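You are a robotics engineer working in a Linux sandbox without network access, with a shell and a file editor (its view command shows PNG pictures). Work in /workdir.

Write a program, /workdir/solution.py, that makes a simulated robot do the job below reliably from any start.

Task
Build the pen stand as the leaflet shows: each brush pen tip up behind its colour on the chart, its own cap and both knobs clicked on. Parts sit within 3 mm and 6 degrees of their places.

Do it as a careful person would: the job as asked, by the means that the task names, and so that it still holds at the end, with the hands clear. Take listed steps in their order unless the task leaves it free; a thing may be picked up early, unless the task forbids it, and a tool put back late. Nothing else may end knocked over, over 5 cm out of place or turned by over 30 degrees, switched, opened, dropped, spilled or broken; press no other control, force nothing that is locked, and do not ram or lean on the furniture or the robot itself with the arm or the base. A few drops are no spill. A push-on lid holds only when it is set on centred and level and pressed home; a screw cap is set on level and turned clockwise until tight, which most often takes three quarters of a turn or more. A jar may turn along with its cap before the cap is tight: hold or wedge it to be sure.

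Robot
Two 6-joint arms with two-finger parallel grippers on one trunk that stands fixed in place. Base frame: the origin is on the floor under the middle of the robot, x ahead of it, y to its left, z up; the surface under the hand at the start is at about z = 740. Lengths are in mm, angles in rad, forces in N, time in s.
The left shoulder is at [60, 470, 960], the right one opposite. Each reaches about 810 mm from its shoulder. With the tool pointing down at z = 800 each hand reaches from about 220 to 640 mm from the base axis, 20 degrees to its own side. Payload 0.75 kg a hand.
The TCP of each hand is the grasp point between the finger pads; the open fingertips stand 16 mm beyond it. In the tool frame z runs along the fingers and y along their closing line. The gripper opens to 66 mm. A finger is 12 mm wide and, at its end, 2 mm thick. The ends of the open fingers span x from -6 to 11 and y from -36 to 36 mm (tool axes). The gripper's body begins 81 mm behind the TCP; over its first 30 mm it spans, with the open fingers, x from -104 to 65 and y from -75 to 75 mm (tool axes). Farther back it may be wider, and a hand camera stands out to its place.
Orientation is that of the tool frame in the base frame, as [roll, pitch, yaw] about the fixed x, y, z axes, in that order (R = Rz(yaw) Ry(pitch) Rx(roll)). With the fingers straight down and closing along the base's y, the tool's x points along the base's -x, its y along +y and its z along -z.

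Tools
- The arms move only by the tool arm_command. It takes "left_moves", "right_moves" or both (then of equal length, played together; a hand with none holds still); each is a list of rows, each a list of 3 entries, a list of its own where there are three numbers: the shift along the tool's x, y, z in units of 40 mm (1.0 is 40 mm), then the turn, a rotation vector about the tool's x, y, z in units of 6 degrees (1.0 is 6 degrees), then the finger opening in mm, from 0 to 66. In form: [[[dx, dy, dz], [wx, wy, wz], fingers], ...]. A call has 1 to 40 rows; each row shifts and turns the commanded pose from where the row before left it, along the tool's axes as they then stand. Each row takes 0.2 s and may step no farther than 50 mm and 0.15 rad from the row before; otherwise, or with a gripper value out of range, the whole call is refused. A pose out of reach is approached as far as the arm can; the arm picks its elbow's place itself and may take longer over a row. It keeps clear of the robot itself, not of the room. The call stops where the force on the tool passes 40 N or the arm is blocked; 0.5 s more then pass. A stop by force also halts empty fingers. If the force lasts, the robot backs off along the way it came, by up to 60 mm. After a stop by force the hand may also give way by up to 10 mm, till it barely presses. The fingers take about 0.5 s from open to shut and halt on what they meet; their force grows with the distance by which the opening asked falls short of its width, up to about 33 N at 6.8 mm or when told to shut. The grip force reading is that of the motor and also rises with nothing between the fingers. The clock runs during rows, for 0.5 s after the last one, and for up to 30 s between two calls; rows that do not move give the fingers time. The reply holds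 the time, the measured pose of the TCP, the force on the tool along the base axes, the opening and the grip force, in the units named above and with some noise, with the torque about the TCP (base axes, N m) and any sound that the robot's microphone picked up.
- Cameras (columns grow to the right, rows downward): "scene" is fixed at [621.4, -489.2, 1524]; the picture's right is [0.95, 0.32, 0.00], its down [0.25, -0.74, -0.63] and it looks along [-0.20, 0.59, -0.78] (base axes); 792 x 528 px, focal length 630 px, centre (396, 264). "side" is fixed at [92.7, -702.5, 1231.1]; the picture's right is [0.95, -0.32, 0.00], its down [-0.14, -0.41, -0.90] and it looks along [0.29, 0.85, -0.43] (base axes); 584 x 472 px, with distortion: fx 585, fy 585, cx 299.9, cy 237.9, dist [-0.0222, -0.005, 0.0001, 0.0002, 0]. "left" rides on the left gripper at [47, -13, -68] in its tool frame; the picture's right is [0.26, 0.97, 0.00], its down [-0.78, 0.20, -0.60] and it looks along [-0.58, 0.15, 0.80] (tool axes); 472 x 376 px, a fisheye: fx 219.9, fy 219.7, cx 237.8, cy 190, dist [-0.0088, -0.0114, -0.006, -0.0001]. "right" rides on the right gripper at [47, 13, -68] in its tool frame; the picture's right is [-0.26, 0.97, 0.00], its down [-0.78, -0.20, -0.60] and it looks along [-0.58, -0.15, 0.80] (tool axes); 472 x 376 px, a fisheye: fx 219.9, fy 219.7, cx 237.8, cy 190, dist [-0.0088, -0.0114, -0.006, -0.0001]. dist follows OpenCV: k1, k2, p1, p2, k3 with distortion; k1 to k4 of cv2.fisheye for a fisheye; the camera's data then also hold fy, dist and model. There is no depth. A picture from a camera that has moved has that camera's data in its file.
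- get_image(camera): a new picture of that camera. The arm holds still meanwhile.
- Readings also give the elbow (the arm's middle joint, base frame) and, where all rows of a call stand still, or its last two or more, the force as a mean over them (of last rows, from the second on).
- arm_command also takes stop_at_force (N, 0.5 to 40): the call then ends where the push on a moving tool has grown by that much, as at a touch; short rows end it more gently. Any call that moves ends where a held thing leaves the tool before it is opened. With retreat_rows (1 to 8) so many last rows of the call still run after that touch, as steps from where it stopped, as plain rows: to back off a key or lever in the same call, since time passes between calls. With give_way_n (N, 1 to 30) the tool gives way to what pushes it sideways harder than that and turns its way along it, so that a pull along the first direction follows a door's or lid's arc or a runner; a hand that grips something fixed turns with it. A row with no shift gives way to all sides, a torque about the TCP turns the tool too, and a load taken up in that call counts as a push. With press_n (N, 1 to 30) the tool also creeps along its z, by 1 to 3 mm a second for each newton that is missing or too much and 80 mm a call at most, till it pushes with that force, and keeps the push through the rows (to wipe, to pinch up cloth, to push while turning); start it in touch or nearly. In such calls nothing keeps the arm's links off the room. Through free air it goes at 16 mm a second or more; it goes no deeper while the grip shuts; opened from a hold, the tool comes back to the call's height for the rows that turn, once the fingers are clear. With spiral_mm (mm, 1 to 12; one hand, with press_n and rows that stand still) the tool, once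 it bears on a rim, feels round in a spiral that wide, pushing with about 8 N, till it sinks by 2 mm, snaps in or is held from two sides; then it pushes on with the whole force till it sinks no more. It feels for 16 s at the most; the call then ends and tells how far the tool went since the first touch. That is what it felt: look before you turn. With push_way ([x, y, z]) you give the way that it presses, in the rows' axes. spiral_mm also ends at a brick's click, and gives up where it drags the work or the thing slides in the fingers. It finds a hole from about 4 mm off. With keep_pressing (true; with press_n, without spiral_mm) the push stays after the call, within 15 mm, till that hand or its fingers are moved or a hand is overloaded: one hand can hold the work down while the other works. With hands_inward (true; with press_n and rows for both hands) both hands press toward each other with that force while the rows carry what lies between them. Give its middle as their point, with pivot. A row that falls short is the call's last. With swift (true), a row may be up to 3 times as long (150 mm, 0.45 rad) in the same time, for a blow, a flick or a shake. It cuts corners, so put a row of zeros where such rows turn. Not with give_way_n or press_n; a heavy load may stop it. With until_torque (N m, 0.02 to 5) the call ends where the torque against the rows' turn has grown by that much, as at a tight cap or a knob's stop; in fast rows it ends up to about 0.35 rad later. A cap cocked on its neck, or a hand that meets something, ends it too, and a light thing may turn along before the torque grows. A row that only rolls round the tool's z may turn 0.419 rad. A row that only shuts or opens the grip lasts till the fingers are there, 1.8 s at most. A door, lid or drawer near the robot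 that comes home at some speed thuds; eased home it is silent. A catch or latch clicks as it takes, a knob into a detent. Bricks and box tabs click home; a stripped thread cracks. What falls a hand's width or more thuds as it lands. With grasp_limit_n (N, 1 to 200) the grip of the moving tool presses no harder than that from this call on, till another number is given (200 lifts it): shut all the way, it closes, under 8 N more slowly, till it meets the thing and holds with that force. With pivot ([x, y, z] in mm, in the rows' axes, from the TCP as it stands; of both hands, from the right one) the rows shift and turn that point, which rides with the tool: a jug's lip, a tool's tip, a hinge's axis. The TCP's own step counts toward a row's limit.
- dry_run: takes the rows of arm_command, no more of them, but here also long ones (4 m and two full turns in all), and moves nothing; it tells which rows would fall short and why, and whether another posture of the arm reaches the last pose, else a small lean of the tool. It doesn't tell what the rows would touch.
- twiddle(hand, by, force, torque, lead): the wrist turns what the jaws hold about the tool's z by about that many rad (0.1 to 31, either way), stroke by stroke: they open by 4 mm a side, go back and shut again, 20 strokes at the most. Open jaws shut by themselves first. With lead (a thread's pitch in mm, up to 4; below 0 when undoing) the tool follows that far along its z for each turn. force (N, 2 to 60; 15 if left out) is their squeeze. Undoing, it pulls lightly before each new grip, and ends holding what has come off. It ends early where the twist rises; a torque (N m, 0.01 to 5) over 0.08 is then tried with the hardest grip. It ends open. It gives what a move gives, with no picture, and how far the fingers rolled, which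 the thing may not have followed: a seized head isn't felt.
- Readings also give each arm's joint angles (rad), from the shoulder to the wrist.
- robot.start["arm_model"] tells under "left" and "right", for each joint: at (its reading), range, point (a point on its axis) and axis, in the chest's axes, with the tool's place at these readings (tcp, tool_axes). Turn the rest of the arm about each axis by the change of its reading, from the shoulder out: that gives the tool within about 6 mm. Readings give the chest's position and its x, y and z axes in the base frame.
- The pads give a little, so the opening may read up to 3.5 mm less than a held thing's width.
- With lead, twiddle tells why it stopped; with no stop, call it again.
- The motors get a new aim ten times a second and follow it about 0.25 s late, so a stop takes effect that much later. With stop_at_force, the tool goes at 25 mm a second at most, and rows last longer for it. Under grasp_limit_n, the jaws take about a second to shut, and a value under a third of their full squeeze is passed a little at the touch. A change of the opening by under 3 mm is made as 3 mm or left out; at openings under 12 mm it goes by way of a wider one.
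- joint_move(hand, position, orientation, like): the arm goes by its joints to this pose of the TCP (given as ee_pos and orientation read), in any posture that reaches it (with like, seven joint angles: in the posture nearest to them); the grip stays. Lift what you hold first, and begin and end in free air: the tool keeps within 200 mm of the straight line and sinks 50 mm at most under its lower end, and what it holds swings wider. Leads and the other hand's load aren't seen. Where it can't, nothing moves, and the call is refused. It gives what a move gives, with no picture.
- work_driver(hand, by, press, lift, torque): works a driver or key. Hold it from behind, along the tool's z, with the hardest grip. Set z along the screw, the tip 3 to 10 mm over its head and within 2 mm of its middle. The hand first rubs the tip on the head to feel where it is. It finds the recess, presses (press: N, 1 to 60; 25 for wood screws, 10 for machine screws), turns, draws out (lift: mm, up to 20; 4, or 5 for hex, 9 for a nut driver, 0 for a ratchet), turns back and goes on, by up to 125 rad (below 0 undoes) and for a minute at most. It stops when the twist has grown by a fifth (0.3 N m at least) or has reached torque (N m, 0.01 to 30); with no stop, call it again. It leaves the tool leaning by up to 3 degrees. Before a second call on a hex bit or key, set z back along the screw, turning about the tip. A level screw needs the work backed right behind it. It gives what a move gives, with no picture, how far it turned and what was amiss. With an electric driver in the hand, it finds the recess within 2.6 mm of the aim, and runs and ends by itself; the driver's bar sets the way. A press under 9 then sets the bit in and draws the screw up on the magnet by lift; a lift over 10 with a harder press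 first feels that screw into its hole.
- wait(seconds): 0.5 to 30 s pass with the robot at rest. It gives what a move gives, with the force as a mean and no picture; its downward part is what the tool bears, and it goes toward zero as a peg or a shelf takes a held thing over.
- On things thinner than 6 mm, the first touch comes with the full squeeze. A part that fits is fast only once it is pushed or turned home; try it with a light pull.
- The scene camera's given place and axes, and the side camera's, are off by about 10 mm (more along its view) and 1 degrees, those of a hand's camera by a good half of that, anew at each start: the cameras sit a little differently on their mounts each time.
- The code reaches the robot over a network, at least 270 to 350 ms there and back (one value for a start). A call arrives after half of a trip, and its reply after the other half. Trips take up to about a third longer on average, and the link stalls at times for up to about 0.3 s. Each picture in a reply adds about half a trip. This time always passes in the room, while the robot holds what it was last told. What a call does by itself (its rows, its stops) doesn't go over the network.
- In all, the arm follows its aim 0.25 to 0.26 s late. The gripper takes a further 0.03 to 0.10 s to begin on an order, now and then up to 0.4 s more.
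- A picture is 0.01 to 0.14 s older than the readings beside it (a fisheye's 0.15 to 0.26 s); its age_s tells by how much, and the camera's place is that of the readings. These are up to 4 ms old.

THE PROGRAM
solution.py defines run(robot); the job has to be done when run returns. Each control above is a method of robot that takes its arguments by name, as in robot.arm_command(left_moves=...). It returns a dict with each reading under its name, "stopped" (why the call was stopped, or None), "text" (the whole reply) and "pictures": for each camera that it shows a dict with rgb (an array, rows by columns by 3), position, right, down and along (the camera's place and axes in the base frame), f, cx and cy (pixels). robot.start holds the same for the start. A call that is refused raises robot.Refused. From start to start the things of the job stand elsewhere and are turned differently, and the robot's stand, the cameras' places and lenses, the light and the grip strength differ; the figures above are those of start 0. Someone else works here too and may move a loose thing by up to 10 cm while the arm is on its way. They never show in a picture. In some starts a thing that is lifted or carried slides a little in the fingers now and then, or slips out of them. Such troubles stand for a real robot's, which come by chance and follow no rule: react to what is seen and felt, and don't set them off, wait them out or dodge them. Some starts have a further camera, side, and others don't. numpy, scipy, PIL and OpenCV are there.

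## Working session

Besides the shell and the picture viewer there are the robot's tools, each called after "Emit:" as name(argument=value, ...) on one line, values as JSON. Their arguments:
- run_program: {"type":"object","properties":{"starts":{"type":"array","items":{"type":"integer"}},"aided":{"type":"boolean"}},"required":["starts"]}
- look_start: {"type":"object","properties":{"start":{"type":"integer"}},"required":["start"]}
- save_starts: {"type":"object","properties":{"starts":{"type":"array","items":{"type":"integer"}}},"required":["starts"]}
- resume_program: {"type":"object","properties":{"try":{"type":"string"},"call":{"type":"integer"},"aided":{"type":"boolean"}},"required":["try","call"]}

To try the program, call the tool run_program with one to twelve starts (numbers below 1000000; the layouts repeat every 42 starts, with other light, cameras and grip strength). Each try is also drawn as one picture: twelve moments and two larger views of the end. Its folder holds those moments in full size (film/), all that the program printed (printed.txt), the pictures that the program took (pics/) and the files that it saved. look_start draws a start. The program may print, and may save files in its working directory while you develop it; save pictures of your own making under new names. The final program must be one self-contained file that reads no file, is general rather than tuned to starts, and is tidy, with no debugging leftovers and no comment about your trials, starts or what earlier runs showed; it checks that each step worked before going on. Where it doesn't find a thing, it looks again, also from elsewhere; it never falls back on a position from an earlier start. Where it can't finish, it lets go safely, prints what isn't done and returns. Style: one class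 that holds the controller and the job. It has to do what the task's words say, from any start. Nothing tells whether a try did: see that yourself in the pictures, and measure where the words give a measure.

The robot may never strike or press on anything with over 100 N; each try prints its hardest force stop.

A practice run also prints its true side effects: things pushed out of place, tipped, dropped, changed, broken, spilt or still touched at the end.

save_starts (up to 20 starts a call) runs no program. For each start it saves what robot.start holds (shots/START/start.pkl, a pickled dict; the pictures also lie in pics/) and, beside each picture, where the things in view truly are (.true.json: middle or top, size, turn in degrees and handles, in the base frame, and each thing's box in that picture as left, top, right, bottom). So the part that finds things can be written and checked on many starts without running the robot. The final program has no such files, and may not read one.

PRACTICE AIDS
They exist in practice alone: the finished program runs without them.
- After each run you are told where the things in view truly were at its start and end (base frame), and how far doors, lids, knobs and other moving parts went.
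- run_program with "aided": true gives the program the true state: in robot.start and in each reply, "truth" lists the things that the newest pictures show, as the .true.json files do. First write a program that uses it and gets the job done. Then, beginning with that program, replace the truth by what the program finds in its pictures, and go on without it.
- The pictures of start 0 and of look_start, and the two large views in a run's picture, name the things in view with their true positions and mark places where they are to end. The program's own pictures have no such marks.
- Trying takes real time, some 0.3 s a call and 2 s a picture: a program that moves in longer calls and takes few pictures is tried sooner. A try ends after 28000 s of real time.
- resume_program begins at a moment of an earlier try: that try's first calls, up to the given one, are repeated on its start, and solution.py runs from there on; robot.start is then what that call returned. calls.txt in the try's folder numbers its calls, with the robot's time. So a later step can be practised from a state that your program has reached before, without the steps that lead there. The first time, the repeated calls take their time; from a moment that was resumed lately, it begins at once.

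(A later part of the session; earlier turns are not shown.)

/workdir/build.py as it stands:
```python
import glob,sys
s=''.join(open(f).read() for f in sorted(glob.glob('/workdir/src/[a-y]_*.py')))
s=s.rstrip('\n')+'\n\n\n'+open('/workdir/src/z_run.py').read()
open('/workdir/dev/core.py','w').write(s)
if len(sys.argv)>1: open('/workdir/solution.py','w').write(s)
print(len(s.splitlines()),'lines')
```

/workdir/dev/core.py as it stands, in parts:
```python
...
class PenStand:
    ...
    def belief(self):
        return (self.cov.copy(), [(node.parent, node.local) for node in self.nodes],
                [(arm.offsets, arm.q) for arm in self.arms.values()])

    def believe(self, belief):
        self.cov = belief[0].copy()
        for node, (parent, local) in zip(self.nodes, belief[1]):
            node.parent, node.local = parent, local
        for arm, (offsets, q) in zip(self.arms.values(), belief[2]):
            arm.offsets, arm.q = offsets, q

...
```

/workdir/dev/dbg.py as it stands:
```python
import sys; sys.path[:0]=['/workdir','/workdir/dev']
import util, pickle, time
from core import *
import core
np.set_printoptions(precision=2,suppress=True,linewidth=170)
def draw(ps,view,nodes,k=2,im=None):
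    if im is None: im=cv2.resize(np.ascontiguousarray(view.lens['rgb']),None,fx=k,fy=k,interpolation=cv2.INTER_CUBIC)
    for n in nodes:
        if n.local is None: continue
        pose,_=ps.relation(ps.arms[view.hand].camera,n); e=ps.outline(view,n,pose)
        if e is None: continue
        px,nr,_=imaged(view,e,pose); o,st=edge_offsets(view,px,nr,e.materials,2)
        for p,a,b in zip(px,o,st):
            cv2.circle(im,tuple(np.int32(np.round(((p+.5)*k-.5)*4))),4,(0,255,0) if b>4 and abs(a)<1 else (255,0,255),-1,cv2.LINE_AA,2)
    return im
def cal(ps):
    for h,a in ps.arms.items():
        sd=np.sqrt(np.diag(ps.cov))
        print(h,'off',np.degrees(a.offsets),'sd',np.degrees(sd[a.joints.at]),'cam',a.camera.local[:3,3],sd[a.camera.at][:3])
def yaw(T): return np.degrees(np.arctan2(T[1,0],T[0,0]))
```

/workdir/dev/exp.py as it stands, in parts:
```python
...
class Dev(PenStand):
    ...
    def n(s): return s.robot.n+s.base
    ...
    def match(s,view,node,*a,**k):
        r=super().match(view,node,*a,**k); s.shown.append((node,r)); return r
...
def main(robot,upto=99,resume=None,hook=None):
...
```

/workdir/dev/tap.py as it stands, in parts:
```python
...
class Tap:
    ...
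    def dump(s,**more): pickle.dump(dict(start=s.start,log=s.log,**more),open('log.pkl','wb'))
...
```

```bash
cd /workdir && cat dev/exp.py dev/looks.py dev/calls.py util.py; python3 build.py
```

```text
import sys; sys.path[:0]=['/workdir/dev']
from tap import *
import os
def err(ps,node,goal):
    T=ps.pose(node); e=between(goal,T); return np.r_[T[:3,3]-goal[:3,3],np.degrees(goal[:3,:3]@e[3:])]
def f(x):
    if isinstance(x,np.ndarray): return '['+' '.join(f'{v:.1f}' for v in x.ravel())+']'
    if isinstance(x,float): return f'{x:.2f}'
    return str(x)
class Dev(PenStand):
    base=0
    def n(s): return s.robot.n+s.base
    def log(s,*a): open('notes.txt','a').write(f'[{s.n()}] '+' '.join(map(f,a))+'\n')
    def note(s,tag,*a):
        if tag=='track':
            view,part,marks,fits=a; s.picture(view,[*marks,part]); h=s.holder(part); e=between(inv(s.arms[h].grip.pose),part.local)
            return s.log(' track',view.hand[0],*[f'{r or 0:.2f}' for n,r in s.shown if n is not part],fits,np.r_[e[:3],np.degrees(e[3:])],'doubt',s.doubt(part),'w',s.arms[h].width)
        if tag in('above','down','felt','in'):
            h=s.holder(a[0]); return s.log(' ',tag,err(s,*a),'F',s.force(h))
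        if tag=='plan':
            part,hold,fin=a; g=hold.grip.pose
            return s.log('plan',part.name,'put' if s.holder(part) else 'take','GOAL' if fin else '',hold.hand,'grip',np.degrees(np.arccos(-g[2,2])),g[:3,3],'lean',np.degrees(np.arccos(-hold.tool[2,2])),'q',np.degrees(hold.q).round(),'gape',hold.gape,'cost',hold.cost)
        s.log(tag,*a)
        if tag=='TROUBLE': print(s.n(),a[0])
    def order(s,hand,*a,**k):
        r=super().order(hand,*a,**k)
        t=[l[:150] for l in s.reading['text'].splitlines() if not l.startswith(('left','right','chest','time','stops so'))]
        if t: s.log('   TEXT',t)
        return r
    def take_view(s,hand):
        s.shown=[]; s.last=super().take_view(hand); s.seen.append((s.n(),hand,s.belief(),{h:(a.width,a.holds and s.nodes.index(a.holds)) for h,a in s.arms.items()})); return s.last
    def match(s,view,node,*a,**k):
        r=super().match(view,node,*a,**k); s.shown.append((node,r)); return r
    def picture(s,view,nodes):
        im=draw(s,view,nodes); cv2.putText(im,f'{s.n()} {view.hand} '+' '.join(f'{n.name} {x or 0:.2f}' for n,x in s.shown),(5,25),0,.8,(0,255,255),2)
        cv2.imwrite(f'look_{s.n():04d}.jpg',im[...,::-1])
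    def look(s,hand,*nodes):
        r=super().look(hand,*nodes); s.picture(s.last,nodes); s.log(' look',hand[0],*[f'{n.name} {x and round(x,2)}' for n,x in s.shown]); return r
    def force(s,h): return np.array(s.reading.get(h+'_mean force') or s.reading[h+'_ft_force'])
    def install(s,part,place):
        s.snaps[s.n()]=s.snapshot(part); t=s.reading['time']
        super().install(part,place); s.log('=== done',part.name,round(s.reading['time']))
    def snapshot(s,part):
        ix=lambda n:n if n is None or isinstance(n,str) else s.nodes.index(n)
        return dict(part=s.nodes.index(part),cov=s.cov.copy(),nodes=[(ix(n.parent),n.local) for n in s.nodes],furniture=s.furniture,
            arms={h:{k:np.copy(v) if isinstance(v,np.ndarray) else v for k,v in vars(a).items() if k in('q','width','opening','offsets','aim','more_play')} for h,a in s.arms.items()},
            lenses=s.lenses,steps=[(ix(p),T) for p,T in s.todo])
    def restore(s,S):
        s.cov=S['cov']; s.furniture=S['furniture']; s.lenses=S['lenses']
        for n,(p,l) in zip(s.nodes,S['nodes']): n.parent=s.nodes[p] if isinstance(p,int) else p; n.local=l
        for h,a in s.arms.items(): vars(a).update(S['arms'][h])
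        s.todo=[(s.nodes[i],T) for i,T in S['steps']]
        return [p for p,_ in s.todo].index(s.nodes[S['part']])
    def steps(s):
        s.todo=super().steps(); return s.todo
def main(robot,upto=99,resume=None,hook=None):
    tap=Tap(robot); t0=time.time()
    if resume:
        S=pickle.load(open(f'/workdir/runs/{resume[0]}/snaps.pkl','rb'))[resume[1]]; tap.start={**robot.start,'pictures':S['lenses']}
    ps=Dev(tap); ps.snaps={}; ps.seen=[]; ps.shown=[]
    try:
        if resume: ps.base=resume[1]; k=ps.restore(S)
        elif upto==99: ps.build(); k=99
        else: ps.explore(); ps.steps(); k=0
        if hook: hook(ps)
        for p,T in ps.todo[k:upto]: ps.install(p,T)
    except Exception: traceback.print_exc(file=sys.stdout,limit=-3)
    print('calls',tap.n,'real',round(time.time()-t0),'robot',round(tap.spent))
    pickle.dump(ps.snaps,open('snaps.pkl','wb')); tap.dump(base=ps.base,seen=ps.seen,belief=ps.belief())
import sys,glob,cv2; sys.path.insert(0,'/workdir'); import util
run=sys.argv[1]; fs=sorted(glob.glob(f'/workdir/runs/{run}/look_*.jpg'))
if len(sys.argv)>2:
    want=[int(a) for a in sys.argv[2].split(',')]; fs=[min(fs,key=lambda f:abs(int(f[-8:-4])-w)) for w in want]
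n=int(sys.argv[3]) if len(sys.argv)>3 else 3
ims=[cv2.imread(f)[...,::-1] for f in fs]; k=min(1,1700/(n*ims[0].shape[1]))
util.grid('a',[cv2.resize(i,None,fx=k,fy=k,interpolation=cv2.INTER_AREA) for i in ims],n)
import sys; sys.path[:0]=['/workdir/dev']
from tap import *
D=load(sys.argv[1]); a,b=map(int,sys.argv[2].split('-')); base=D.get('base',0)
for i,(n,k,r) in enumerate(D['log'],1+base):
    if a<=i<=b and n!='get_image':
        for h in HANDS:
            if h+'_moves' in k or k.get('hand')==h or n=='wait':
                m=k.get(h+'_moves',[]); s=np.sum([x[0] for x in m],0)*40 if m else 0
                print(i,h[0],len(m),'sum',np.round(s,1),'open',m and m[-1][2],{x:y for x,y in k.items() if 'moves' not in x},'t',r['time'],'pos',r[h+'_ee_pos'],'F',r[h+'_ft_force'],'w',r[h+'_gripper_width'],r[h+'_grip_force'],(r['stopped'] or '')[:60])
                if len(sys.argv)>3: print('    ',[l for l in r['text'].splitlines() if not l.startswith(('left','right','chest','time'))])
import pickle, json, numpy as np, cv2
def load(s): return pickle.load(open(f'/workdir/shots/{s}/start.pkl','rb'))
def truth(s,cam='scene'): return json.load(open(f'/workdir/shots/{s}/pics/000_{cam}.true.json'))['things']
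def save(name,rgb,k=1):
    if k!=1: rgb=cv2.resize(rgb,None,fx=k,fy=k,interpolation=cv2.INTER_CUBIC)
    cv2.imwrite(f'/workdir/v/{name}.png',np.ascontiguousarray(rgb[...,::-1]))
def proj(p,X):
    X=np.asarray(X,float)-p['position']
    x,y,z=X@p['right'],X@p['down'],X@p['along']
    if p.get('model')=='fisheye':
        r=np.hypot(x,y)+1e-9; t=np.arctan2(r,z); k=p['dist']
        d=t*(1+k[0]*t**2+k[1]*t**4+k[2]*t**6+k[3]*t**8)/r
        return np.stack([p['cx']+p['f']*x*d,p['cy']+p['fy']*y*d],-1)
    x,y=x/z,y/z
    if 'dist' in p:
        k=p['dist']; r2=x*x+y*y; d=1+k[0]*r2+k[1]*r2*r2+k[4]*r2**3
        x,y=x*d+2*k[2]*x*y+k[3]*(r2+2*x*x),y*d+k[2]*(r2+2*y*y)+2*k[3]*x*y
    return np.stack([p['cx']+p['f']*x,p['cy']+p.get('fy',p['f'])*y],-1)
def ortho(p,z=752,x0=180,x1=800,y0=-520,y1=500,res=1.0):
    xs=np.arange(x1,x0,-res); ys=np.arange(y1,y0,-res)
    X=np.stack([np.repeat(xs[:,None],len(ys),1),np.repeat(ys[None],len(xs),0),np.full((len(xs),len(ys)),z)],-1)
    uv=proj(p,X).astype(np.float32)
    return cv2.remap(p['rgb'],uv[...,0],uv[...,1],cv2.INTER_CUBIC)
def pics(run,tag=None):
    L=pickle.load(open(f'/workdir/runs/{run}/log.pkl','rb'))
    out=[]
    for e in L:
        if e[0]=='pic' and (tag is None or e[2]==tag):
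            p=e[3]['pictures'][e[1]]; p['cam']=e[1]; p['tag']=e[2]; p['r']=e[4]; p['truth']=e[3].get('truth'); out.append(p)
    return out
def grid(name,ims,n,k=1):
    ims=list(ims); h=max(i.shape[0] for i in ims); w=max(i.shape[1] for i in ims)
    ims=[np.pad(i,((0,h-i.shape[0]),(0,w-i.shape[1]),(0,0))) for i in ims]
    while len(ims)%n: ims.append(np.zeros_like(ims[0]))
    save(name,np.vstack([np.hstack(ims[i:i+n]) for i in range(0,len(ims),n)]),k)
1695 lines
```

```bash
cd /workdir && cat dev/tap.py && cat > solution.py <<'E'
import sys; sys.path[:0]=['/workdir/dev']
from exp import *
def run(robot): main(robot,upto=6)
E
```

```text
import sys; sys.path[:0]=['/workdir','/workdir/dev']
import pickle, time, traceback
from dbg import *
class Tap:
    def __init__(s,robot): s.robot=robot; s.start=robot.start; s.Refused=robot.Refused; s.log=[]; s.n=0; s.spent=0
    def __getattr__(s,name):
        def call(**kw):
            t=time.time(); r=getattr(s.robot,name)(**kw); s.n+=1; s.spent+=time.time()-t
            c=dict(r)
            if c.get('pictures'): c['pictures']={k:{**p,'rgb':cv2.imencode('.png',p['rgb'])[1]} for k,p in c['pictures'].items()}
            s.log.append((name,kw,c)); return r
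        return call
    def dump(s,**more): pickle.dump(dict(start=s.start,log=s.log,**more),open('log.pkl','wb'))
def load(run):
    D=pickle.load(open(f'/workdir/runs/{run}/log.pkl','rb')); return D
def unpack(r):
    r=dict(r)
    if r.get('pictures'): r['pictures']={k:{**p,'rgb':cv2.imdecode(p['rgb'],1)} for k,p in r['pictures'].items()}
    return r
class Replay:
    class Refused(Exception): pass
    def __init__(s,D): s.start=D['start']; s.log=D['log']; s.n=0
    def __getattr__(s,name):
        def call(**kw):
            if s.n>=len(s.log): raise EOFError
            n,k,r=s.log[s.n]; s.n+=1
            assert n==name,(s.n,n,name)
            return unpack(r)
        return call
```

Emit:
run_program(starts=[0,14,27], aided=true)

```text
start 0: the program crashed; ended at 518 s after 213 calls; force stops 0; side effects: pen pillar0 is still touched; picture: runs/014_start0/film.png
truly, at the start (base frame, mm): pen stand foot middle [468.0, 84.0, 752.0], turned -91.0 degrees; pillar middle [360.0, -270.0, 776.0], turned 94.0 degrees; pillar middle [529.0, -232.0, 776.0], turned -72.0 degrees; pen deck middle [371.0, -77.0, 756.0], turned -88.0 degrees; colour chart middle [559.0, 287.0, 765.0], turned -86.0 degrees; red brush pen middle [318.0, 236.0, 759.0], turned -78.0 degrees; orange brush pen middle [296.0, 342.0, 759.0], turned -78.0 degrees; yellow brush pen middle [332.0, 165.0, 759.0], turned -78.0 degrees; green brush pen middle [303.0, 307.0, 759.0], turned -78.0 degrees; blue brush pen middle [289.0, 377.0, 759.0], turned -78.0 degrees; purple brush pen middle [325.0, 200.0, 759.0], turned -78.0 degrees; pink brush pen middle [311.0, 271.0, 759.0], turned -78.0 degrees; pillar knob middle [530.0, -108.0, 765.0], turned -93.0 degrees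; pillar knob middle [526.0, -168.0, 765.0], turned -93.0 degrees; red brush pen cap middle [272.0, -7.0, 768.0], turned -97.0 degrees; orange brush pen cap middle [272.0, -121.0, 758.0], turned 157.0 degrees
truly, at the end (base frame, mm): pen stand foot middle [457.0, 83.0, 752.0], turned -95.0 degrees; pillar middle [453.0, -41.0, 838.0], turned -49.0 degrees; pillar middle [477.0, 212.0, 787.0], turned -99.0 degrees; pen deck middle [371.0, -77.0, 756.0], turned -88.0 degrees; colour chart middle [559.0, 287.0, 765.0], turned -86.0 degrees; red brush pen middle [318.0, 236.0, 759.0], turned -78.0 degrees; orange brush pen middle [296.0, 342.0, 759.0], turned -78.0 degrees; yellow brush pen middle [332.0, 165.0, 759.0], turned -78.0 degrees; green brush pen middle [303.0, 307.0, 759.0], turned -78.0 degrees; blue brush pen middle [289.0, 377.0, 759.0], turned -78.0 degrees; purple brush pen middle [325.0, 200.0, 759.0], turned -78.0 degrees; pink brush pen middle [311.0, 271.0, 759.0], turned -78.0 degrees; pillar knob middle [530.0, -108.0, 765.0], turned -93.0 degrees; pillar knob middle [526.0, -168.0, 765.0], turned -93.0 degrees; red brush pen cap middle [272.0, -7.0, 768.0], turned -97.0 degrees; orange brush pen cap middle [272.0, -121.0, 758.0], turned 157.0 degrees
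99 the pillar is not where it should be
161 the pillar does not go in
185 the pillar does not go in
209 the pillar does not go in
212 the foot is not where it should be
Traceback (most recent call last):
  File "/workdir/dev/core.py", line 1660, in install
    self.put(part, hold)
    ~~~~~~~~^^^^^^^^^^^^
  File "/workdir/dev/core.py", line 1487, in put
    self.track(hand, *self.landmarks())
    ~~~~~~~~~~^^^^^^^^^^^^^^^^^^^^^^^^^
  File "/workdir/dev/core.py", line 1438, in track
    raise Lost(self.foot)
core.Lost: the foot is not where it should be

During handling of the above exception, another exception occurred:

Traceback (most recent call last):
  File "/workdir/dev/exp.py", line 42, in install
    super().install(part,place); s.log('=== done',part.name,round(s.reading['time']))
    ~~~~~~~~~~~~~~~^^^^^^^^^^^^
  File "/workdir/dev/core.py", line 1671, in install
    self.recover(trouble)
    ~~~~~~~~~~~~^^^^^^^^^
  File "/workdir/dev/core.py", line 1636, in recover
    raise Trouble("foot moved")
core.Trouble: foot moved
calls 213 real 455 robot 403
Traceback (most recent call last):
  File "solution.py", line 3, in run
    def run(robot): main(robot,upto=6)
                    ~~~~^^^^^^^^^^^^^^
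  File "/workdir/dev/exp.py", line 69, in main
    pickle.dump(ps.snaps,open('snaps.pkl','wb')); tap.dump(base=ps.base,seen=ps.seen,belief=ps.belief())
                                                  ~~~~~~~~^^^^^^^^^^^^^^^^^^^^^^^^^^^^^^^^^^^^^^^^^^^^^^
  File "/workdir/dev/tap.py", line 13, in dump
    def dump(s,**more): pickle.dump(dict(start=s.start,log=s.log,**more),open('log.pkl','wb'))
                        ~~~~~~~~~~~^^^^^^^^^^^^^^^^^^^^^^^^^^^^^^^^^^^^^^^^^^^^^^^^^^^^^^^^^^^
AttributeError: Can't get local object 'plate.<locals>.edges'

start 14: the program ran to its end; ended at 126 s after 58 calls; force stops 0; side effects: none; picture: runs/014_start14/film.png
truly, at the start (base frame, mm): pen stand foot middle [460.0, 50.0, 752.0], turned -86.0 degrees; pillar middle [586.0, -296.0, 776.0], turned 69.0 degrees; pillar middle [620.0, -235.0, 776.0], turned 2.0 degrees; pen deck middle [354.0, -121.0, 756.0], turned -92.0 degrees; colour chart middle [587.0, 294.0, 765.0], turned -82.0 degrees; red brush pen middle [300.0, 176.0, 759.0], turned -95.0 degrees; orange brush pen middle [309.0, 284.0, 759.0], turned -95.0 degrees; yellow brush pen middle [293.0, 104.0, 759.0], turned -95.0 degrees; green brush pen middle [306.0, 248.0, 759.0], turned -95.0 degrees; blue brush pen middle [312.0, 319.0, 759.0], turned -95.0 degrees; purple brush pen middle [296.0, 139.0, 759.0], turned -95.0 degrees; pink brush pen middle [303.0, 211.0, 759.0], turned -95.0 degrees; pillar knob middle [454.0, -157.0, 765.0], turned -82.0 degrees; pillar knob middle [462.0, -217.0, 765.0], turned -82.0 degrees; red brush pen cap middle [258.0, -114.0, 768.0], turned -86.0 degrees; orange brush pen cap middle [282.0, -229.0, 758.0], turned 173.0 degrees
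truly, at the end (base frame, mm): pen stand foot middle [460.0, 50.0, 752.0], turned -86.0 degrees; pillar middle [586.0, -296.0, 776.0], turned 69.0 degrees; pillar middle [589.0, -208.0, 749.0], turned 50.0 degrees; pen deck middle [354.0, -121.0, 756.0], turned -92.0 degrees; colour chart middle [587.0, 294.0, 765.0], turned -82.0 degrees; red brush pen middle [300.0, 176.0, 759.0], turned -95.0 degrees; orange brush pen middle [309.0, 284.0, 759.0], turned -95.0 degrees; yellow brush pen middle [293.0, 104.0, 759.0], turned -95.0 degrees; green brush pen middle [306.0, 248.0, 759.0], turned -95.0 degrees; blue brush pen middle [312.0, 319.0, 759.0], turned -95.0 degrees; purple brush pen middle [296.0, 139.0, 759.0], turned -95.0 degrees; pink brush pen middle [303.0, 211.0, 759.0], turned -95.0 degrees; pillar knob middle [454.0, -157.0, 765.0], turned -82.0 degrees; pillar knob middle [462.0, -217.0, 765.0], turned -82.0 degrees; red brush pen cap middle [258.0, -114.0, 768.0], turned -86.0 degrees; orange brush pen cap middle [282.0, -229.0, 758.0], turned 173.0 degrees
50 the pillar is not where it should be
58 no grip takes the pillar to its place
58 no grip takes the pillar to its place
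58 no grip takes the pillar to its place
58 no grip takes the pillar to its place
58 no grip takes the pillar to its place
58 no grip takes the pillar to its place
58 no grip takes the pillar to its place
58 no grip takes the pillar to its place
58 no grip takes the pillar to its place
Traceback (most recent call last):
  File "/workdir/dev/exp.py", line 66, in main
    for p,T in ps.todo[k:upto]: ps.install(p,T)
                                ~~~~~~~~~~^^^^^
  File "/workdir/dev/exp.py", line 42, in install
    super().install(part,place); s.log('=== done',part.name,round(s.reading['time']))
    ~~~~~~~~~~~~~~~^^^^^^^^^^^^
  File "/workdir/dev/core.py", line 1672, in install
    raise Trouble(f"the {part.name} is not in its place")
core.Trouble: the pillar is not in its place
calls 58 real 93 robot 64

start 27: the program crashed; ended at 294 s after 162 calls; force stops 0; side effects: none; picture: runs/014_start27/film.png
truly, at the start (base frame, mm): pen stand foot middle [462.0, 62.0, 752.0], turned -89.0 degrees; pillar middle [557.0, 8.0, 776.0], turned 56.0 degrees; pillar middle [500.0, -156.0, 776.0], turned -175.0 degrees; pen deck middle [363.0, -146.0, 756.0], turned -95.0 degrees; colour chart middle [559.0, 221.0, 765.0], turned -93.0 degrees; red brush pen middle [305.0, 132.0, 759.0], turned -85.0 degrees; orange brush pen middle [296.0, 240.0, 759.0], turned -85.0 degrees; yellow brush pen middle [312.0, 59.0, 759.0], turned -85.0 degrees; green brush pen middle [299.0, 204.0, 759.0], turned -85.0 degrees; blue brush pen middle [293.0, 274.0, 759.0], turned -85.0 degrees; purple brush pen middle [309.0, 95.0, 759.0], turned -85.0 degrees; pink brush pen middle [302.0, 167.0, 759.0], turned -85.0 degrees; pillar knob middle [488.0, -225.0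, 765.0], turned -85.0 degrees; pillar knob middle [494.0, -285.0, 765.0], turned -85.0 degrees; red brush pen cap middle [250.0, -84.0, 768.0], turned -83.0 degrees; orange brush pen cap middle [265.0, -203.0, 768.0], turned -83.0 degrees
truly, at the end (base frame, mm): pen stand foot middle [462.0, 62.0, 752.0], turned -89.0 degrees; pillar middle [468.0, 192.0, 787.0], turned 132.0 degrees; pillar middle [473.0, -62.0, 795.0], turned -168.0 degrees; pen deck middle [363.0, -146.0, 756.0], turned -95.0 degrees; colour chart middle [559.0, 221.0, 765.0], turned -93.0 degrees; red brush pen middle [305.0, 132.0, 759.0], turned -85.0 degrees; orange brush pen middle [296.0, 240.0, 759.0], turned -85.0 degrees; yellow brush pen middle [312.0, 59.0, 759.0], turned -85.0 degrees; green brush pen middle [299.0, 204.0, 759.0], turned -85.0 degrees; blue brush pen middle [293.0, 274.0, 759.0], turned -85.0 degrees; purple brush pen middle [309.0, 95.0, 759.0], turned -85.0 degrees; pink brush pen middle [302.0, 167.0, 759.0], turned -85.0 degrees; pillar knob middle [488.0, -225.0, 765.0], turned -85.0 degrees; pillar knob middle [494.0, -285.0, 765.0], turned -85.0 degrees; red brush pen cap middle [250.0, -84.0, 768.0], turned -83.0 degrees; orange brush pen cap middle [265.0, -203.0, 768.0], turned -83.0 degrees
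86 the pillar is not where it should be
122 the pillar is not where it should be
156 the pillar is not where it should be
162 no grip takes the pillar to its place
162 no grip takes the pillar to its place
162 no grip takes the pillar to its place
162 no grip takes the pillar to its place
162 no grip takes the pillar to its place
162 no grip takes the pillar to its place
Traceback (most recent call last):
  File "/workdir/dev/exp.py", line 66, in main
    for p,T in ps.todo[k:upto]: ps.install(p,T)
                                ~~~~~~~~~~^^^^^
  File "/workdir/dev/exp.py", line 42, in install
    super().install(part,place); s.log('=== done',part.name,round(s.reading['time']))
    ~~~~~~~~~~~~~~~^^^^^^^^^^^^
  File "/workdir/dev/core.py", line 1672, in install
    raise Trouble(f"the {part.name} is not in its place")
core.Trouble: the pillar is not in its place
calls 162 real 220 robot 178
Traceback (most recent call last):
  File "solution.py", line 3, in run
    def run(robot): main(robot,upto=6)
                    ~~~~^^^^^^^^^^^^^^
  File "/workdir/dev/exp.py", line 69, in main
    pickle.dump(ps.snaps,open('snaps.pkl','wb')); tap.dump(base=ps.base,seen=ps.seen,belief=ps.belief())
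                                                  ~~~~~~~~^^^^^^^^^^^^^^^^^^^^^^^^^^^^^^^^^^^^^^^^^^^^^^
  File "/workdir/dev/tap.py", line 13, in dump
    def dump(s,**more): pickle.dump(dict(start=s.start,log=s.log,**more),open('log.pkl','wb'))
                        ~~~~~~~~~~~^^^^^^^^^^^^^^^^^^^^^^^^^^^^^^^^^^^^^^^^^^^^^^^^^^^^^^^^^^^
AttributeError: Can't get local object 'plate.<locals>.edges'
```

```bash
cd /workdir; for s in 0 14 27; do echo "## $s"; cut -c1-200 runs/014_start$s/notes.txt | head -90; done
```

```text
## 0
[43] missing ['orange cap']
[87] plan pillar take  right grip 27.00 [0.4 0.0 40.7] lean 26.89 q [17.0 44.0 82.0 34.0 51.0 -94.0] gape 16 cost 0.83
[89]  look r pillar 0.91
[91]  look r pillar 0.88
[98]  track r [0.7, 0.7, 0.65] [0.7 -0.3 -0.6 0.2 2.2 0.0] doubt 0.98 w 16.30
[98] plan pillar put  right grip 29.18 [-1.8 0.5 41.3] lean 29.17 q [53.0 54.0 60.0 -18.0 40.0 35.0] gape 16 cost 0.73
[99] TROUBLE the pillar is not where it should be
[108] plan pillar take  left grip 0.00 [2.5 0.0 40.0] lean 9.40 q [47.0 61.0 43.0 -1.0 67.0 3.0] gape 16 cost 0.81
[110]  look l pillar 0.96
[112]  look l pillar 0.93
[118]  track l [0.86, 0.84, 0.75] [-1.7 0.3 0.0 0.1 3.0 0.0] doubt 1.09 w 16.50
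[118] plan pillar put GOAL left grip 2.99 [2.1 -0.2 40.2] lean 2.83 q [32.0 39.0 85.0 0.0 54.0 1.0] gape 16 cost 0.41
[120]  track l 0.97 [0.84, 0.82, 0.73] [-2.3 0.1 1.3 0.1 3.5 0.0] doubt 0.37 w 16.50
[122]  track l 0.99 [0.87, 0.84, 0.77] [-2.4 0.1 0.4 0.1 3.1 0.0] doubt 0.35 w 16.50
[123]   above [-0.0 0.4 0.3 -0.1 -0.0 -0.1] F [-4.9 3.1 0.6]
[124]   down [1.6 -0.7 11.5 -0.3 -0.4 -0.1] F [-3.0 1.6 10.5]
[125]    TEXT ['the left tool went since the first touch: [-1.1, 0.9, -12.7]', 'stopped in row 2 (left hand): it sank and bears again, or is held from two sides; the commanded pose is now the measured
[126]  track l 0.91 [0.86, 0.79, 0.71] [-1.9 0.2 0.7 0.2 3.0 -0.0] doubt 0.37 w 16.50
[126]   felt [0.7 -0.2 -0.8 -0.3 -0.7 0.1] F [-0.7 0.6 8.7]
[128]  track l 0.93 [0.81, 0.79, 0.7] [-1.8 0.3 0.8 0.3 2.8 -0.0] doubt 0.34 w 16.50
[128]   in [0.9 -0.4 -0.6 -0.4 -0.9 0.1] F [3.4 -0.3 0.0]
[131]  look l foot 1.0 pillar 0.92
[131] seated pillar True [0.4 -0.0 -0.2] [0.1 -0.4 0.0] False
[131] === done pillar 244
[131] plan pillar take  right grip 15.00 [1.4 0.0 40.5] lean 14.68 q [25.0 24.0 118.0 22.0 41.0 -112.0] gape 16 cost 0.93
[133]  look r pillar 0.95
[135]  look r pillar 0.93
[142]  track r [0.7, 0.68, 0.6] [-0.1 -0.3 -0.1 -0.2 0.5 0.0] doubt 1.47 w 16.30
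[142] plan pillar put GOAL right grip 15.46 [1.1 0.2 40.6] lean 15.47 q [45.0 50.0 64.0 -0.0 50.0 1.0] gape 16 cost 0.48
[144]  track r 1.00 [0.73, 0.68, 0.63] [-0.1 -0.3 0.0 -0.1 1.0 -0.0] doubt 0.40 w 16.30
[146]  track r 1.00 [0.7, 0.66, 0.59] [-0.2 -0.3 -0.2 -0.1 1.1 -0.0] doubt 0.39 w 16.30
[150]   above [-0.0 -0.9 -0.9 0.0 0.1 -0.1] F [2.7 2.8 -0.6]
[151]   down [0.8 -0.7 11.2 0.0 -0.3 0.2] F [-2.4 -4.0 6.8]
[152]    TEXT ['the right tool went since the first touch: [0.1, 0.4, -3.0]']
[153]  track r 0.97 [0.7, 0.62] [-2.0 -0.3 3.3 -0.1 6.8 -0.0] doubt 0.41 w 16.50
[153]   felt [0.0 -1.3 11.5 -3.6 3.0 1.4] F [-0.1 -0.3 9.4]
[154]    TEXT ['the right tool went since the first touch: [0.0, 0.3, -3.0]']
[155]  track r 0.94 [0.71, 0.69] [-3.0 -0.2 6.6 -0.0 9.8 -0.0] doubt 0.40 w 16.50
[155]   felt [-0.8 -1.4 11.8 -5.0 5.0 0.2] F [0.8 0.2 9.4]
[156]    TEXT ['the right tool went since the first touch: [-0.3, 0.0, -2.5]']
[157]  track r 0.96 [0.64, 0.65, 0.57] [-3.7 -0.1 9.5 0.3 12.3 -0.0] doubt 0.40 w 16.50
[157]   felt [-1.7 -2.1 12.1 -6.9 7.0 0.9] F [1.9 1.9 9.4]
[158]    TEXT ['the right tool went since the first touch: [0.8, 0.7, -3.8]']
[159]  track r 0.91 [0.6, 0.67, 0.59] [-5.0 -0.1 13.8 0.2 17.1 -0.0] doubt 0.43 w 16.50
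[159]   felt [-2.0 -2.2 12.6 -10.5 11.0 0.4] F [0.9 0.4 9.3]
[161]  track r 1.00 [0.73, 0.69, 0.62] [-5.1 -0.1 13.8 0.1 17.3 -0.0] doubt 0.40 w 16.50
[161]   in [-2.0 -2.2 12.5 -10.7 10.9 -0.3] F [1.0 1.1 1.5]
[161] TROUBLE the pillar does not go in
[162] plan pillar put GOAL right grip 32.31 [-1.8 0.1 27.5] lean 32.18 q [54.0 50.0 71.0 -38.0 45.0 79.0] gape 16 cost 7.63
[164]  track r 1.00 [0.72, 0.72, 0.65] [-4.8 -0.1 13.5 0.1 16.2 -0.0] doubt 0.37 w 16.50
[166]  track r 0.97 [0.75, 0.73, 0.65] [-4.9 -0.1 13.5 0.0 16.4 0.0] doubt 0.36 w 16.50
[171]   above [1.6 -0.6 1.1 -0.0 -0.3 -0.1] F [4.0 4.9 -2.5]
[172]   down [2.6 0.6 11.9 0.2 -0.7 -0.2] F [-7.8 -9.7 12.6]
[173]    TEXT ['the right tool went since the first touch: [-1.9, -1.3, -9.6]', 'stopped in row 2 (right hand): it sank and bears again, or is held from two sides; the commanded pose is now the measur
[174]  track r 0.89 [0.64, 0.69, 0.62] [-4.4 -0.1 14.9 0.1 15.3 -0.0] doubt 0.61 w 16.50
[174]   felt [0.9 -0.4 4.1 0.9 -1.9 0.4] F [-0.3 -0.0 8.9]
[175]   down [2.4 0.2 5.9 0.3 -0.3 1.0] F [-7.8 -8.4 2.0]
[176]    TEXT ['the right tool went since the first touch: [-2.9, -0.3, -1.7]']
[177]  track r 0.90 [0.76, 0.74, 0.67] [-5.2 -0.2 15.4 -0.2 17.5 0.0] doubt 0.56 w 16.50
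[177]   felt [0.3 0.1 4.2 0.2 0.1 -1.8] F [0.7 -1.7 9.3]
[178]   down [2.5 2.8 4.0 0.5 -0.1 1.1] F [-6.0 -7.4 18.8]
[179]    TEXT ['the right tool went since the first touch: [-7.7, -3.7, 0.3]']
[180]  track r 0.92 [0.76, 0.74, 0.67] [-5.4 -0.2 15.5 -0.3 17.9 0.1] doubt 0.56 w 16.50
[180]   felt [-0.2 -0.1 4.6 1.9 -0.6 6.7] F [1.8 -0.1 9.7]
[181]   down [-0.0 -0.3 4.2 0.0 0.1 0.4] F [-2.9 -4.5 10.8]
[182]    TEXT ['the right tool went since the first touch: [0.0, -0.4, 0.1]']
[183]  track r 0.89 [0.78, 0.74, 0.67] [-5.5 -0.2 15.5 -0.4 18.2 0.1] doubt 0.55 w 16.50
[183]   felt [0.1 -0.4 4.3 0.3 0.5 -0.2] F [-0.8 -1.4 9.7]
[185]  track r 0.89 [0.76, 0.73, 0.67] [-5.5 -0.2 15.5 -0.4 18.2 0.1] doubt 0.53 w 16.50
[185]   in [-0.1 -0.4 4.3 0.2 0.8 0.8] F [3.1 5.5 0.1]
[185] TROUBLE the pillar does not go in
[186] plan pillar put GOAL right grip 33.25 [-1.3 0.0 25.9] lean 33.07 q [55.0 50.0 73.0 -40.0 45.0 83.0] gape 16 cost 22.33
[188]  track r 1.00 [0.78, 0.75, 0.68] [-5.4 -0.2 15.4 -0.2 18.2 0.0] doubt 0.36 w 16.50
[190]  track r 0.99 [0.75, 0.73, 0.65] [-5.4 -0.2 15.4 -0.2 18.3 0.0] doubt 0.33 w 16.50
[195]   above [0.2 -0.8 0.2 -0.2 -0.0 -0.0] F [-1.6 -2.7 1.4]
[196]   down [0.5 0.5 11.3 0.1 -0.4 0.0] F [-8.4 -8.6 9.4]
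[197]    TEXT ['the right tool went since the first touch: [-0.3, -0.6, -7.3]', 'stopped in row 2 (right hand): it sank and bears again, or is held from two sides; the commanded pose is now the measur
[198]  track r 0.89 [0.79, 0.76, 0.68] [-5.6 -0.2 15.8 -0.4 19.2 0.1] doubt 0.55 w 16.50
[198]   felt [0.5 -0.4 4.6 -0.1 -0.6 0.7] F [-3.0 -2.3 8.9]
[199]   down [3.2 1.3 5.5 0.5 -0.4 -0.3] F [-6.5 -8.5 1.0]
[200]    TEXT ['the right tool went since the first touch: [1.2, 1.8, -0.7]']
[201]  track r 0.64 [0.74, 0.71, 0.64] [-7.0 -0.3 16.5 -0.8 23.3 0.1] doubt 1.19 w 16.50
[201]   felt [4.7 3.6 4.8 0.4 2.4 0.2] F [-2.1 -3.9 9.6]
[202]   down [4.9 3.6 4.9 1.2 -0.5 -0.6] F [2.6 3.1 1.5]
[203]    TEXT ['the right tool went since the first touch: [-6.6, -2.3, 0.1]']
[204]  track r 0.91 [0.72, 0.69, 0.62] [-7.3 -0.2 16.8 -0.7 24.2 0.1] doubt 0.46 w 16.50
[204]   felt [-0.3 0.0 5.3 3.0 -1.4 -1.2] F [1.1 -1.8 9.2]
[205]   down [0.9 1.7 4.5 -0.5 -0.3 0.6] F [-9.5 -15.7 17.0]
[206]    TEXT ['the right tool went since the first touch: [-9.8, -4.5, 0.4]']
[207]  track r 0.64 [0.73, 0.68, 0.62] [-7.4 -0.2 16.9 -0.5 24.2 0.0] doubt 1.27 w 16.50
## 14
[44] missing []
[44] plan pillar take  right grip 56.00 [-6.9 0.0 69.7] lean 56.34 q [39.0 61.0 57.0 -61.0 71.0 111.0] gape 16 cost 1.40
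[46]  look r pillar 0.98
[48]  look r pillar 0.92
[50] TROUBLE the pillar is not where it should be
[58] TROUBLE no grip takes the pillar to its place
[58] TROUBLE no grip takes the pillar to its place
[58] TROUBLE no grip takes the pillar to its place
[58] TROUBLE no grip takes the pillar to its place
[58] TROUBLE no grip takes the pillar to its place
[58] TROUBLE no grip takes the pillar to its place
[58] TROUBLE no grip takes the pillar to its place
[58] TROUBLE no grip takes the pillar to its place
[58] TROUBLE no grip takes the pillar to its place
## 27
[43] missing []
[43] plan pillar take  left grip 27.00 [0.4 0.0 40.7] lean 27.11 q [42.0 65.0 41.0 2.0 48.0 -4.0] gape 16 cost 1.07
[45]  look l pillar 0.94
[47]  look l pillar 0.88
[51]  track l [0.74, 0.73, 0.66] [-0.7 0.4 2.4 -0.2 0.8 -0.0] doubt 0.91 w 16.60
[51] plan pillar put GOAL left grip 27.78 [0.6 -0.5 38.3] lean 27.56 q [44.0 38.0 92.0 -36.0 49.0 100.0] gape 16 cost 0.89
[53]  track l 1.00 [0.72, 0.7, 0.62] [-0.6 0.4 2.2 -0.2 0.7 -0.0] doubt 0.35 w 16.60
[55]  track l 0.97 [0.72, 0.7, 0.63] [-0.5 0.5 2.2 -0.2 0.7 -0.0] doubt 0.35 w 16.60
[57]   above [0.1 0.3 -1.1 -0.0 0.1 -0.1] F [1.4 -2.1 -2.5]
[58]   down [2.1 -0.3 11.3 0.0 -0.5 -0.4] F [-4.8 2.1 13.0]
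[59]    TEXT ['the left tool went since the first touch: [-1.1, 1.0, -13.0]', 'stopped in row 2 (left hand): it sank and bears again, or is held from two sides; the commanded pose is now the measured 
[60]  track l 0.81 [0.72, 0.77, 0.68] [-3.2 0.5 3.4 -0.2 7.1 -0.0] doubt 0.49 w 16.60
[60]   felt [-0.3 -0.4 -0.8 -3.3 3.2 -0.4] F [-2.2 1.3 9.3]
[62]  track l 0.81 [0.84, 0.83, 0.75] [-3.3 0.5 3.5 -0.2 7.2 -0.0] doubt 0.45 w 16.60
[62]   in [-0.1 -0.6 -0.4 -3.5 3.2 -0.3] F [1.3 -1.3 -0.7]
[65]  look l foot 1.0 pillar 0.99
[65] seated pillar True [0.4 -0.1 -0.6] [0.1 -0.2 0.0] False
[65] === done pillar 149
[65] plan pillar take  right grip 15.00 [1.4 0.0 40.5] lean 14.82 q [35.0 42.0 82.0 4.0 41.0 -13.0] gape 16 cost 0.54
[67]  look r pillar 0.97
[69]  look r pillar 0.97
[73]  track r [0.72, 0.69, 0.6] [-0.5 -0.3 0.0 -0.1 1.1 0.0] doubt 1.30 w 16.60
[73] plan pillar put GOAL right grip 16.12 [1.1 0.2 40.5] lean 15.95 q [44.0 46.0 71.0 1.0 47.0 -3.0] gape 16 cost 0.49
[75]  track r 0.93 [0.7, 0.67, 0.6] [-0.2 -0.3 -0.3 -0.1 1.3 -0.0] doubt 0.45 w 16.60
[77]  track r 0.88 [0.67, 0.64, 0.57] [-0.1 -0.3 -0.4 -0.1 1.2 -0.0] doubt 0.44 w 16.60
[79]   above [0.0 -0.2 -1.3 -0.0 0.1 -0.1] F [5.5 4.2 -2.6]
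[80]   down [0.6 0.2 6.5 0.3 -0.4 0.1] F [0.4 0.9 2.6]
[81]   down [0.8 0.3 0.3 0.1 0.0 -0.0] F [-4.1 -3.5 0.9]
[83]  track r 0.84 [0.77, 0.75, 0.68] [0.0 -0.3 -0.3 -0.1 0.9 -0.0] doubt 0.51 w 16.60
[83]   in [1.0 0.7 0.2 0.4 -0.2 0.1] F [-0.1 0.1 -1.7]
[86]  look r foot 0.98 pillar 0.27
[86] seated pillar False [0.0 0.0 0.0] [0.0 0.0 0.0] False
[86] TROUBLE the pillar is not where it should be
[120] plan pillar take  right grip 15.00 [1.4 0.0 40.5] lean 15.99 q [47.0 51.0 64.0 -4.0 50.0 3.0] gape 16 cost 0.59
[122]  look r pillar 0.54
[122] TROUBLE the pillar is not where it should be
[154] plan pillar take  right grip 15.00 [-0.2 0.0 46.3] lean 15.87 q [46.0 50.0 65.0 -4.0 49.0 3.0] gape 16 cost 0.49
[156]  look r pillar 0.54
[156] TROUBLE the pillar is not where it should be
[162] TROUBLE no grip takes the pillar to its place
[162] TROUBLE no grip takes the pillar to its place
[162] TROUBLE no grip takes the pillar to its place
[162] TROUBLE no grip takes the pillar to its place
[162] TROUBLE no grip takes the pillar to its place
[162] TROUBLE no grip takes the pillar to its place
```

```bash
cd /workdir && sed -n 88,112p runs/014_start0/calls.txt | cut -c1-260; ls runs/014_start0 | head -20; ls runs/014_start0/film
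```

```text
88 173.8 s arm_command
89 174.1 s get_image
90 175.9 s arm_command
91 176.3 s get_image
92 178.3 s arm_command
93 179.5 s arm_command
94 180.7 s arm_command
95 182.0 s arm_command
96 183.6 s arm_command
97 185.6 s arm_command
98 185.9 s get_image
99 193.0 s arm_command
100 194.7 s arm_command
101 196.7 s arm_command
102 200.6 s arm_command
103 204.1 s arm_command
104 204.4 s get_image
105 206.2 s arm_command
106 206.5 s get_image
107 208.3 s arm_command
108 208.6 s get_image
109 213.2 s arm_command
110 213.5 s get_image
111 215.3 s arm_command
112 215.7 s get_image
calls.txt
film
film.png
log.pkl
look_0089.jpg
look_0091.jpg
look_0098.jpg
look_0110.jpg
look_0112.jpg
look_0118.jpg
look_0120.jpg
look_0122.jpg
look_0126.jpg
look_0128.jpg
look_0131.jpg
look_0133.jpg
look_0135.jpg
look_0142.jpg
look_0144.jpg
look_0146.jpg
00_0s.png
01_22s.png
02_42s.png
03_71s.png
04_113s.png
05_134s.png
06_174s.png
07_206s.png
08_255s.png
09_329s.png
10_395s.png
11_518s.png
```

View /workdir/runs/014_start0/film.png

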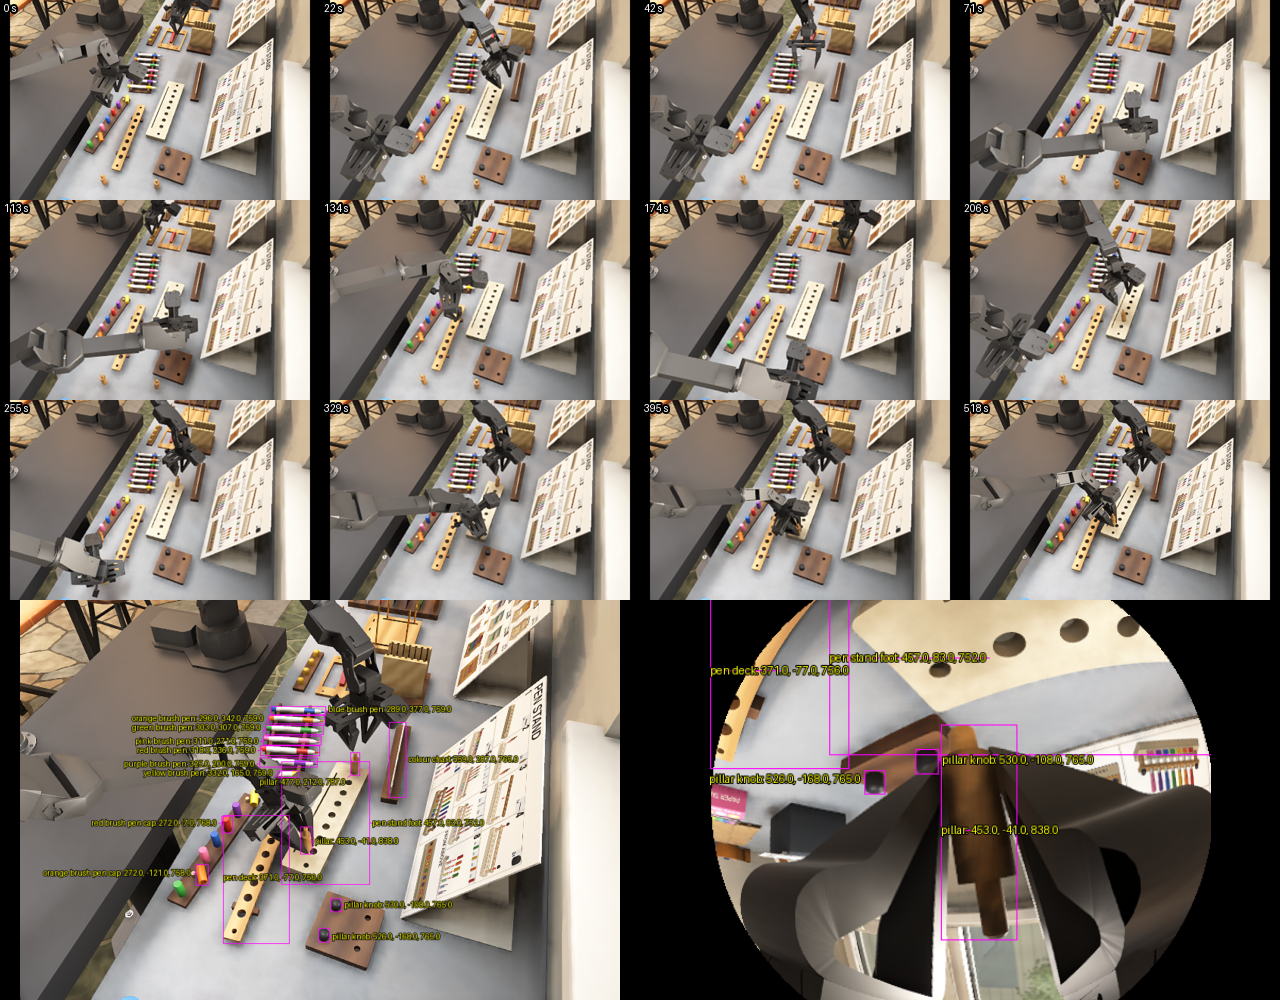

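```bash
cd /workdir && python3 dev/looks.py 014_start0 98,146,153,166,174,190 3; python3 - <<'E'
import re
s=open('/workdir/dev/exp.py').read()
s=s.replace("tap.dump(base=ps.base,seen=ps.seen,belief=ps.belief())","tap.dump(base=ps.base,seen=ps.seen,belief=ps.flat())")
s=s.replace("s.seen.append((s.n(),hand,s.belief(),","s.seen.append((s.n(),hand,s.flat(),")
s=s.replace("    def match(s,","    def flat(s):\n        c,n,a=s.belief(); return c.astype('f4'),[(p if p is None or isinstance(p,str) else s.nodes.index(p),l) for p,l in n],a\n    def unflat(s,b): s.believe((b[0].astype(float),[(s.nodes[p] if isinstance(p,int) else p,l) for p,l in b[1]],b[2]))\n    def match(s,")
open('/workdir/dev/exp.py','w').write(s)
E
```

```text
(no output)
```

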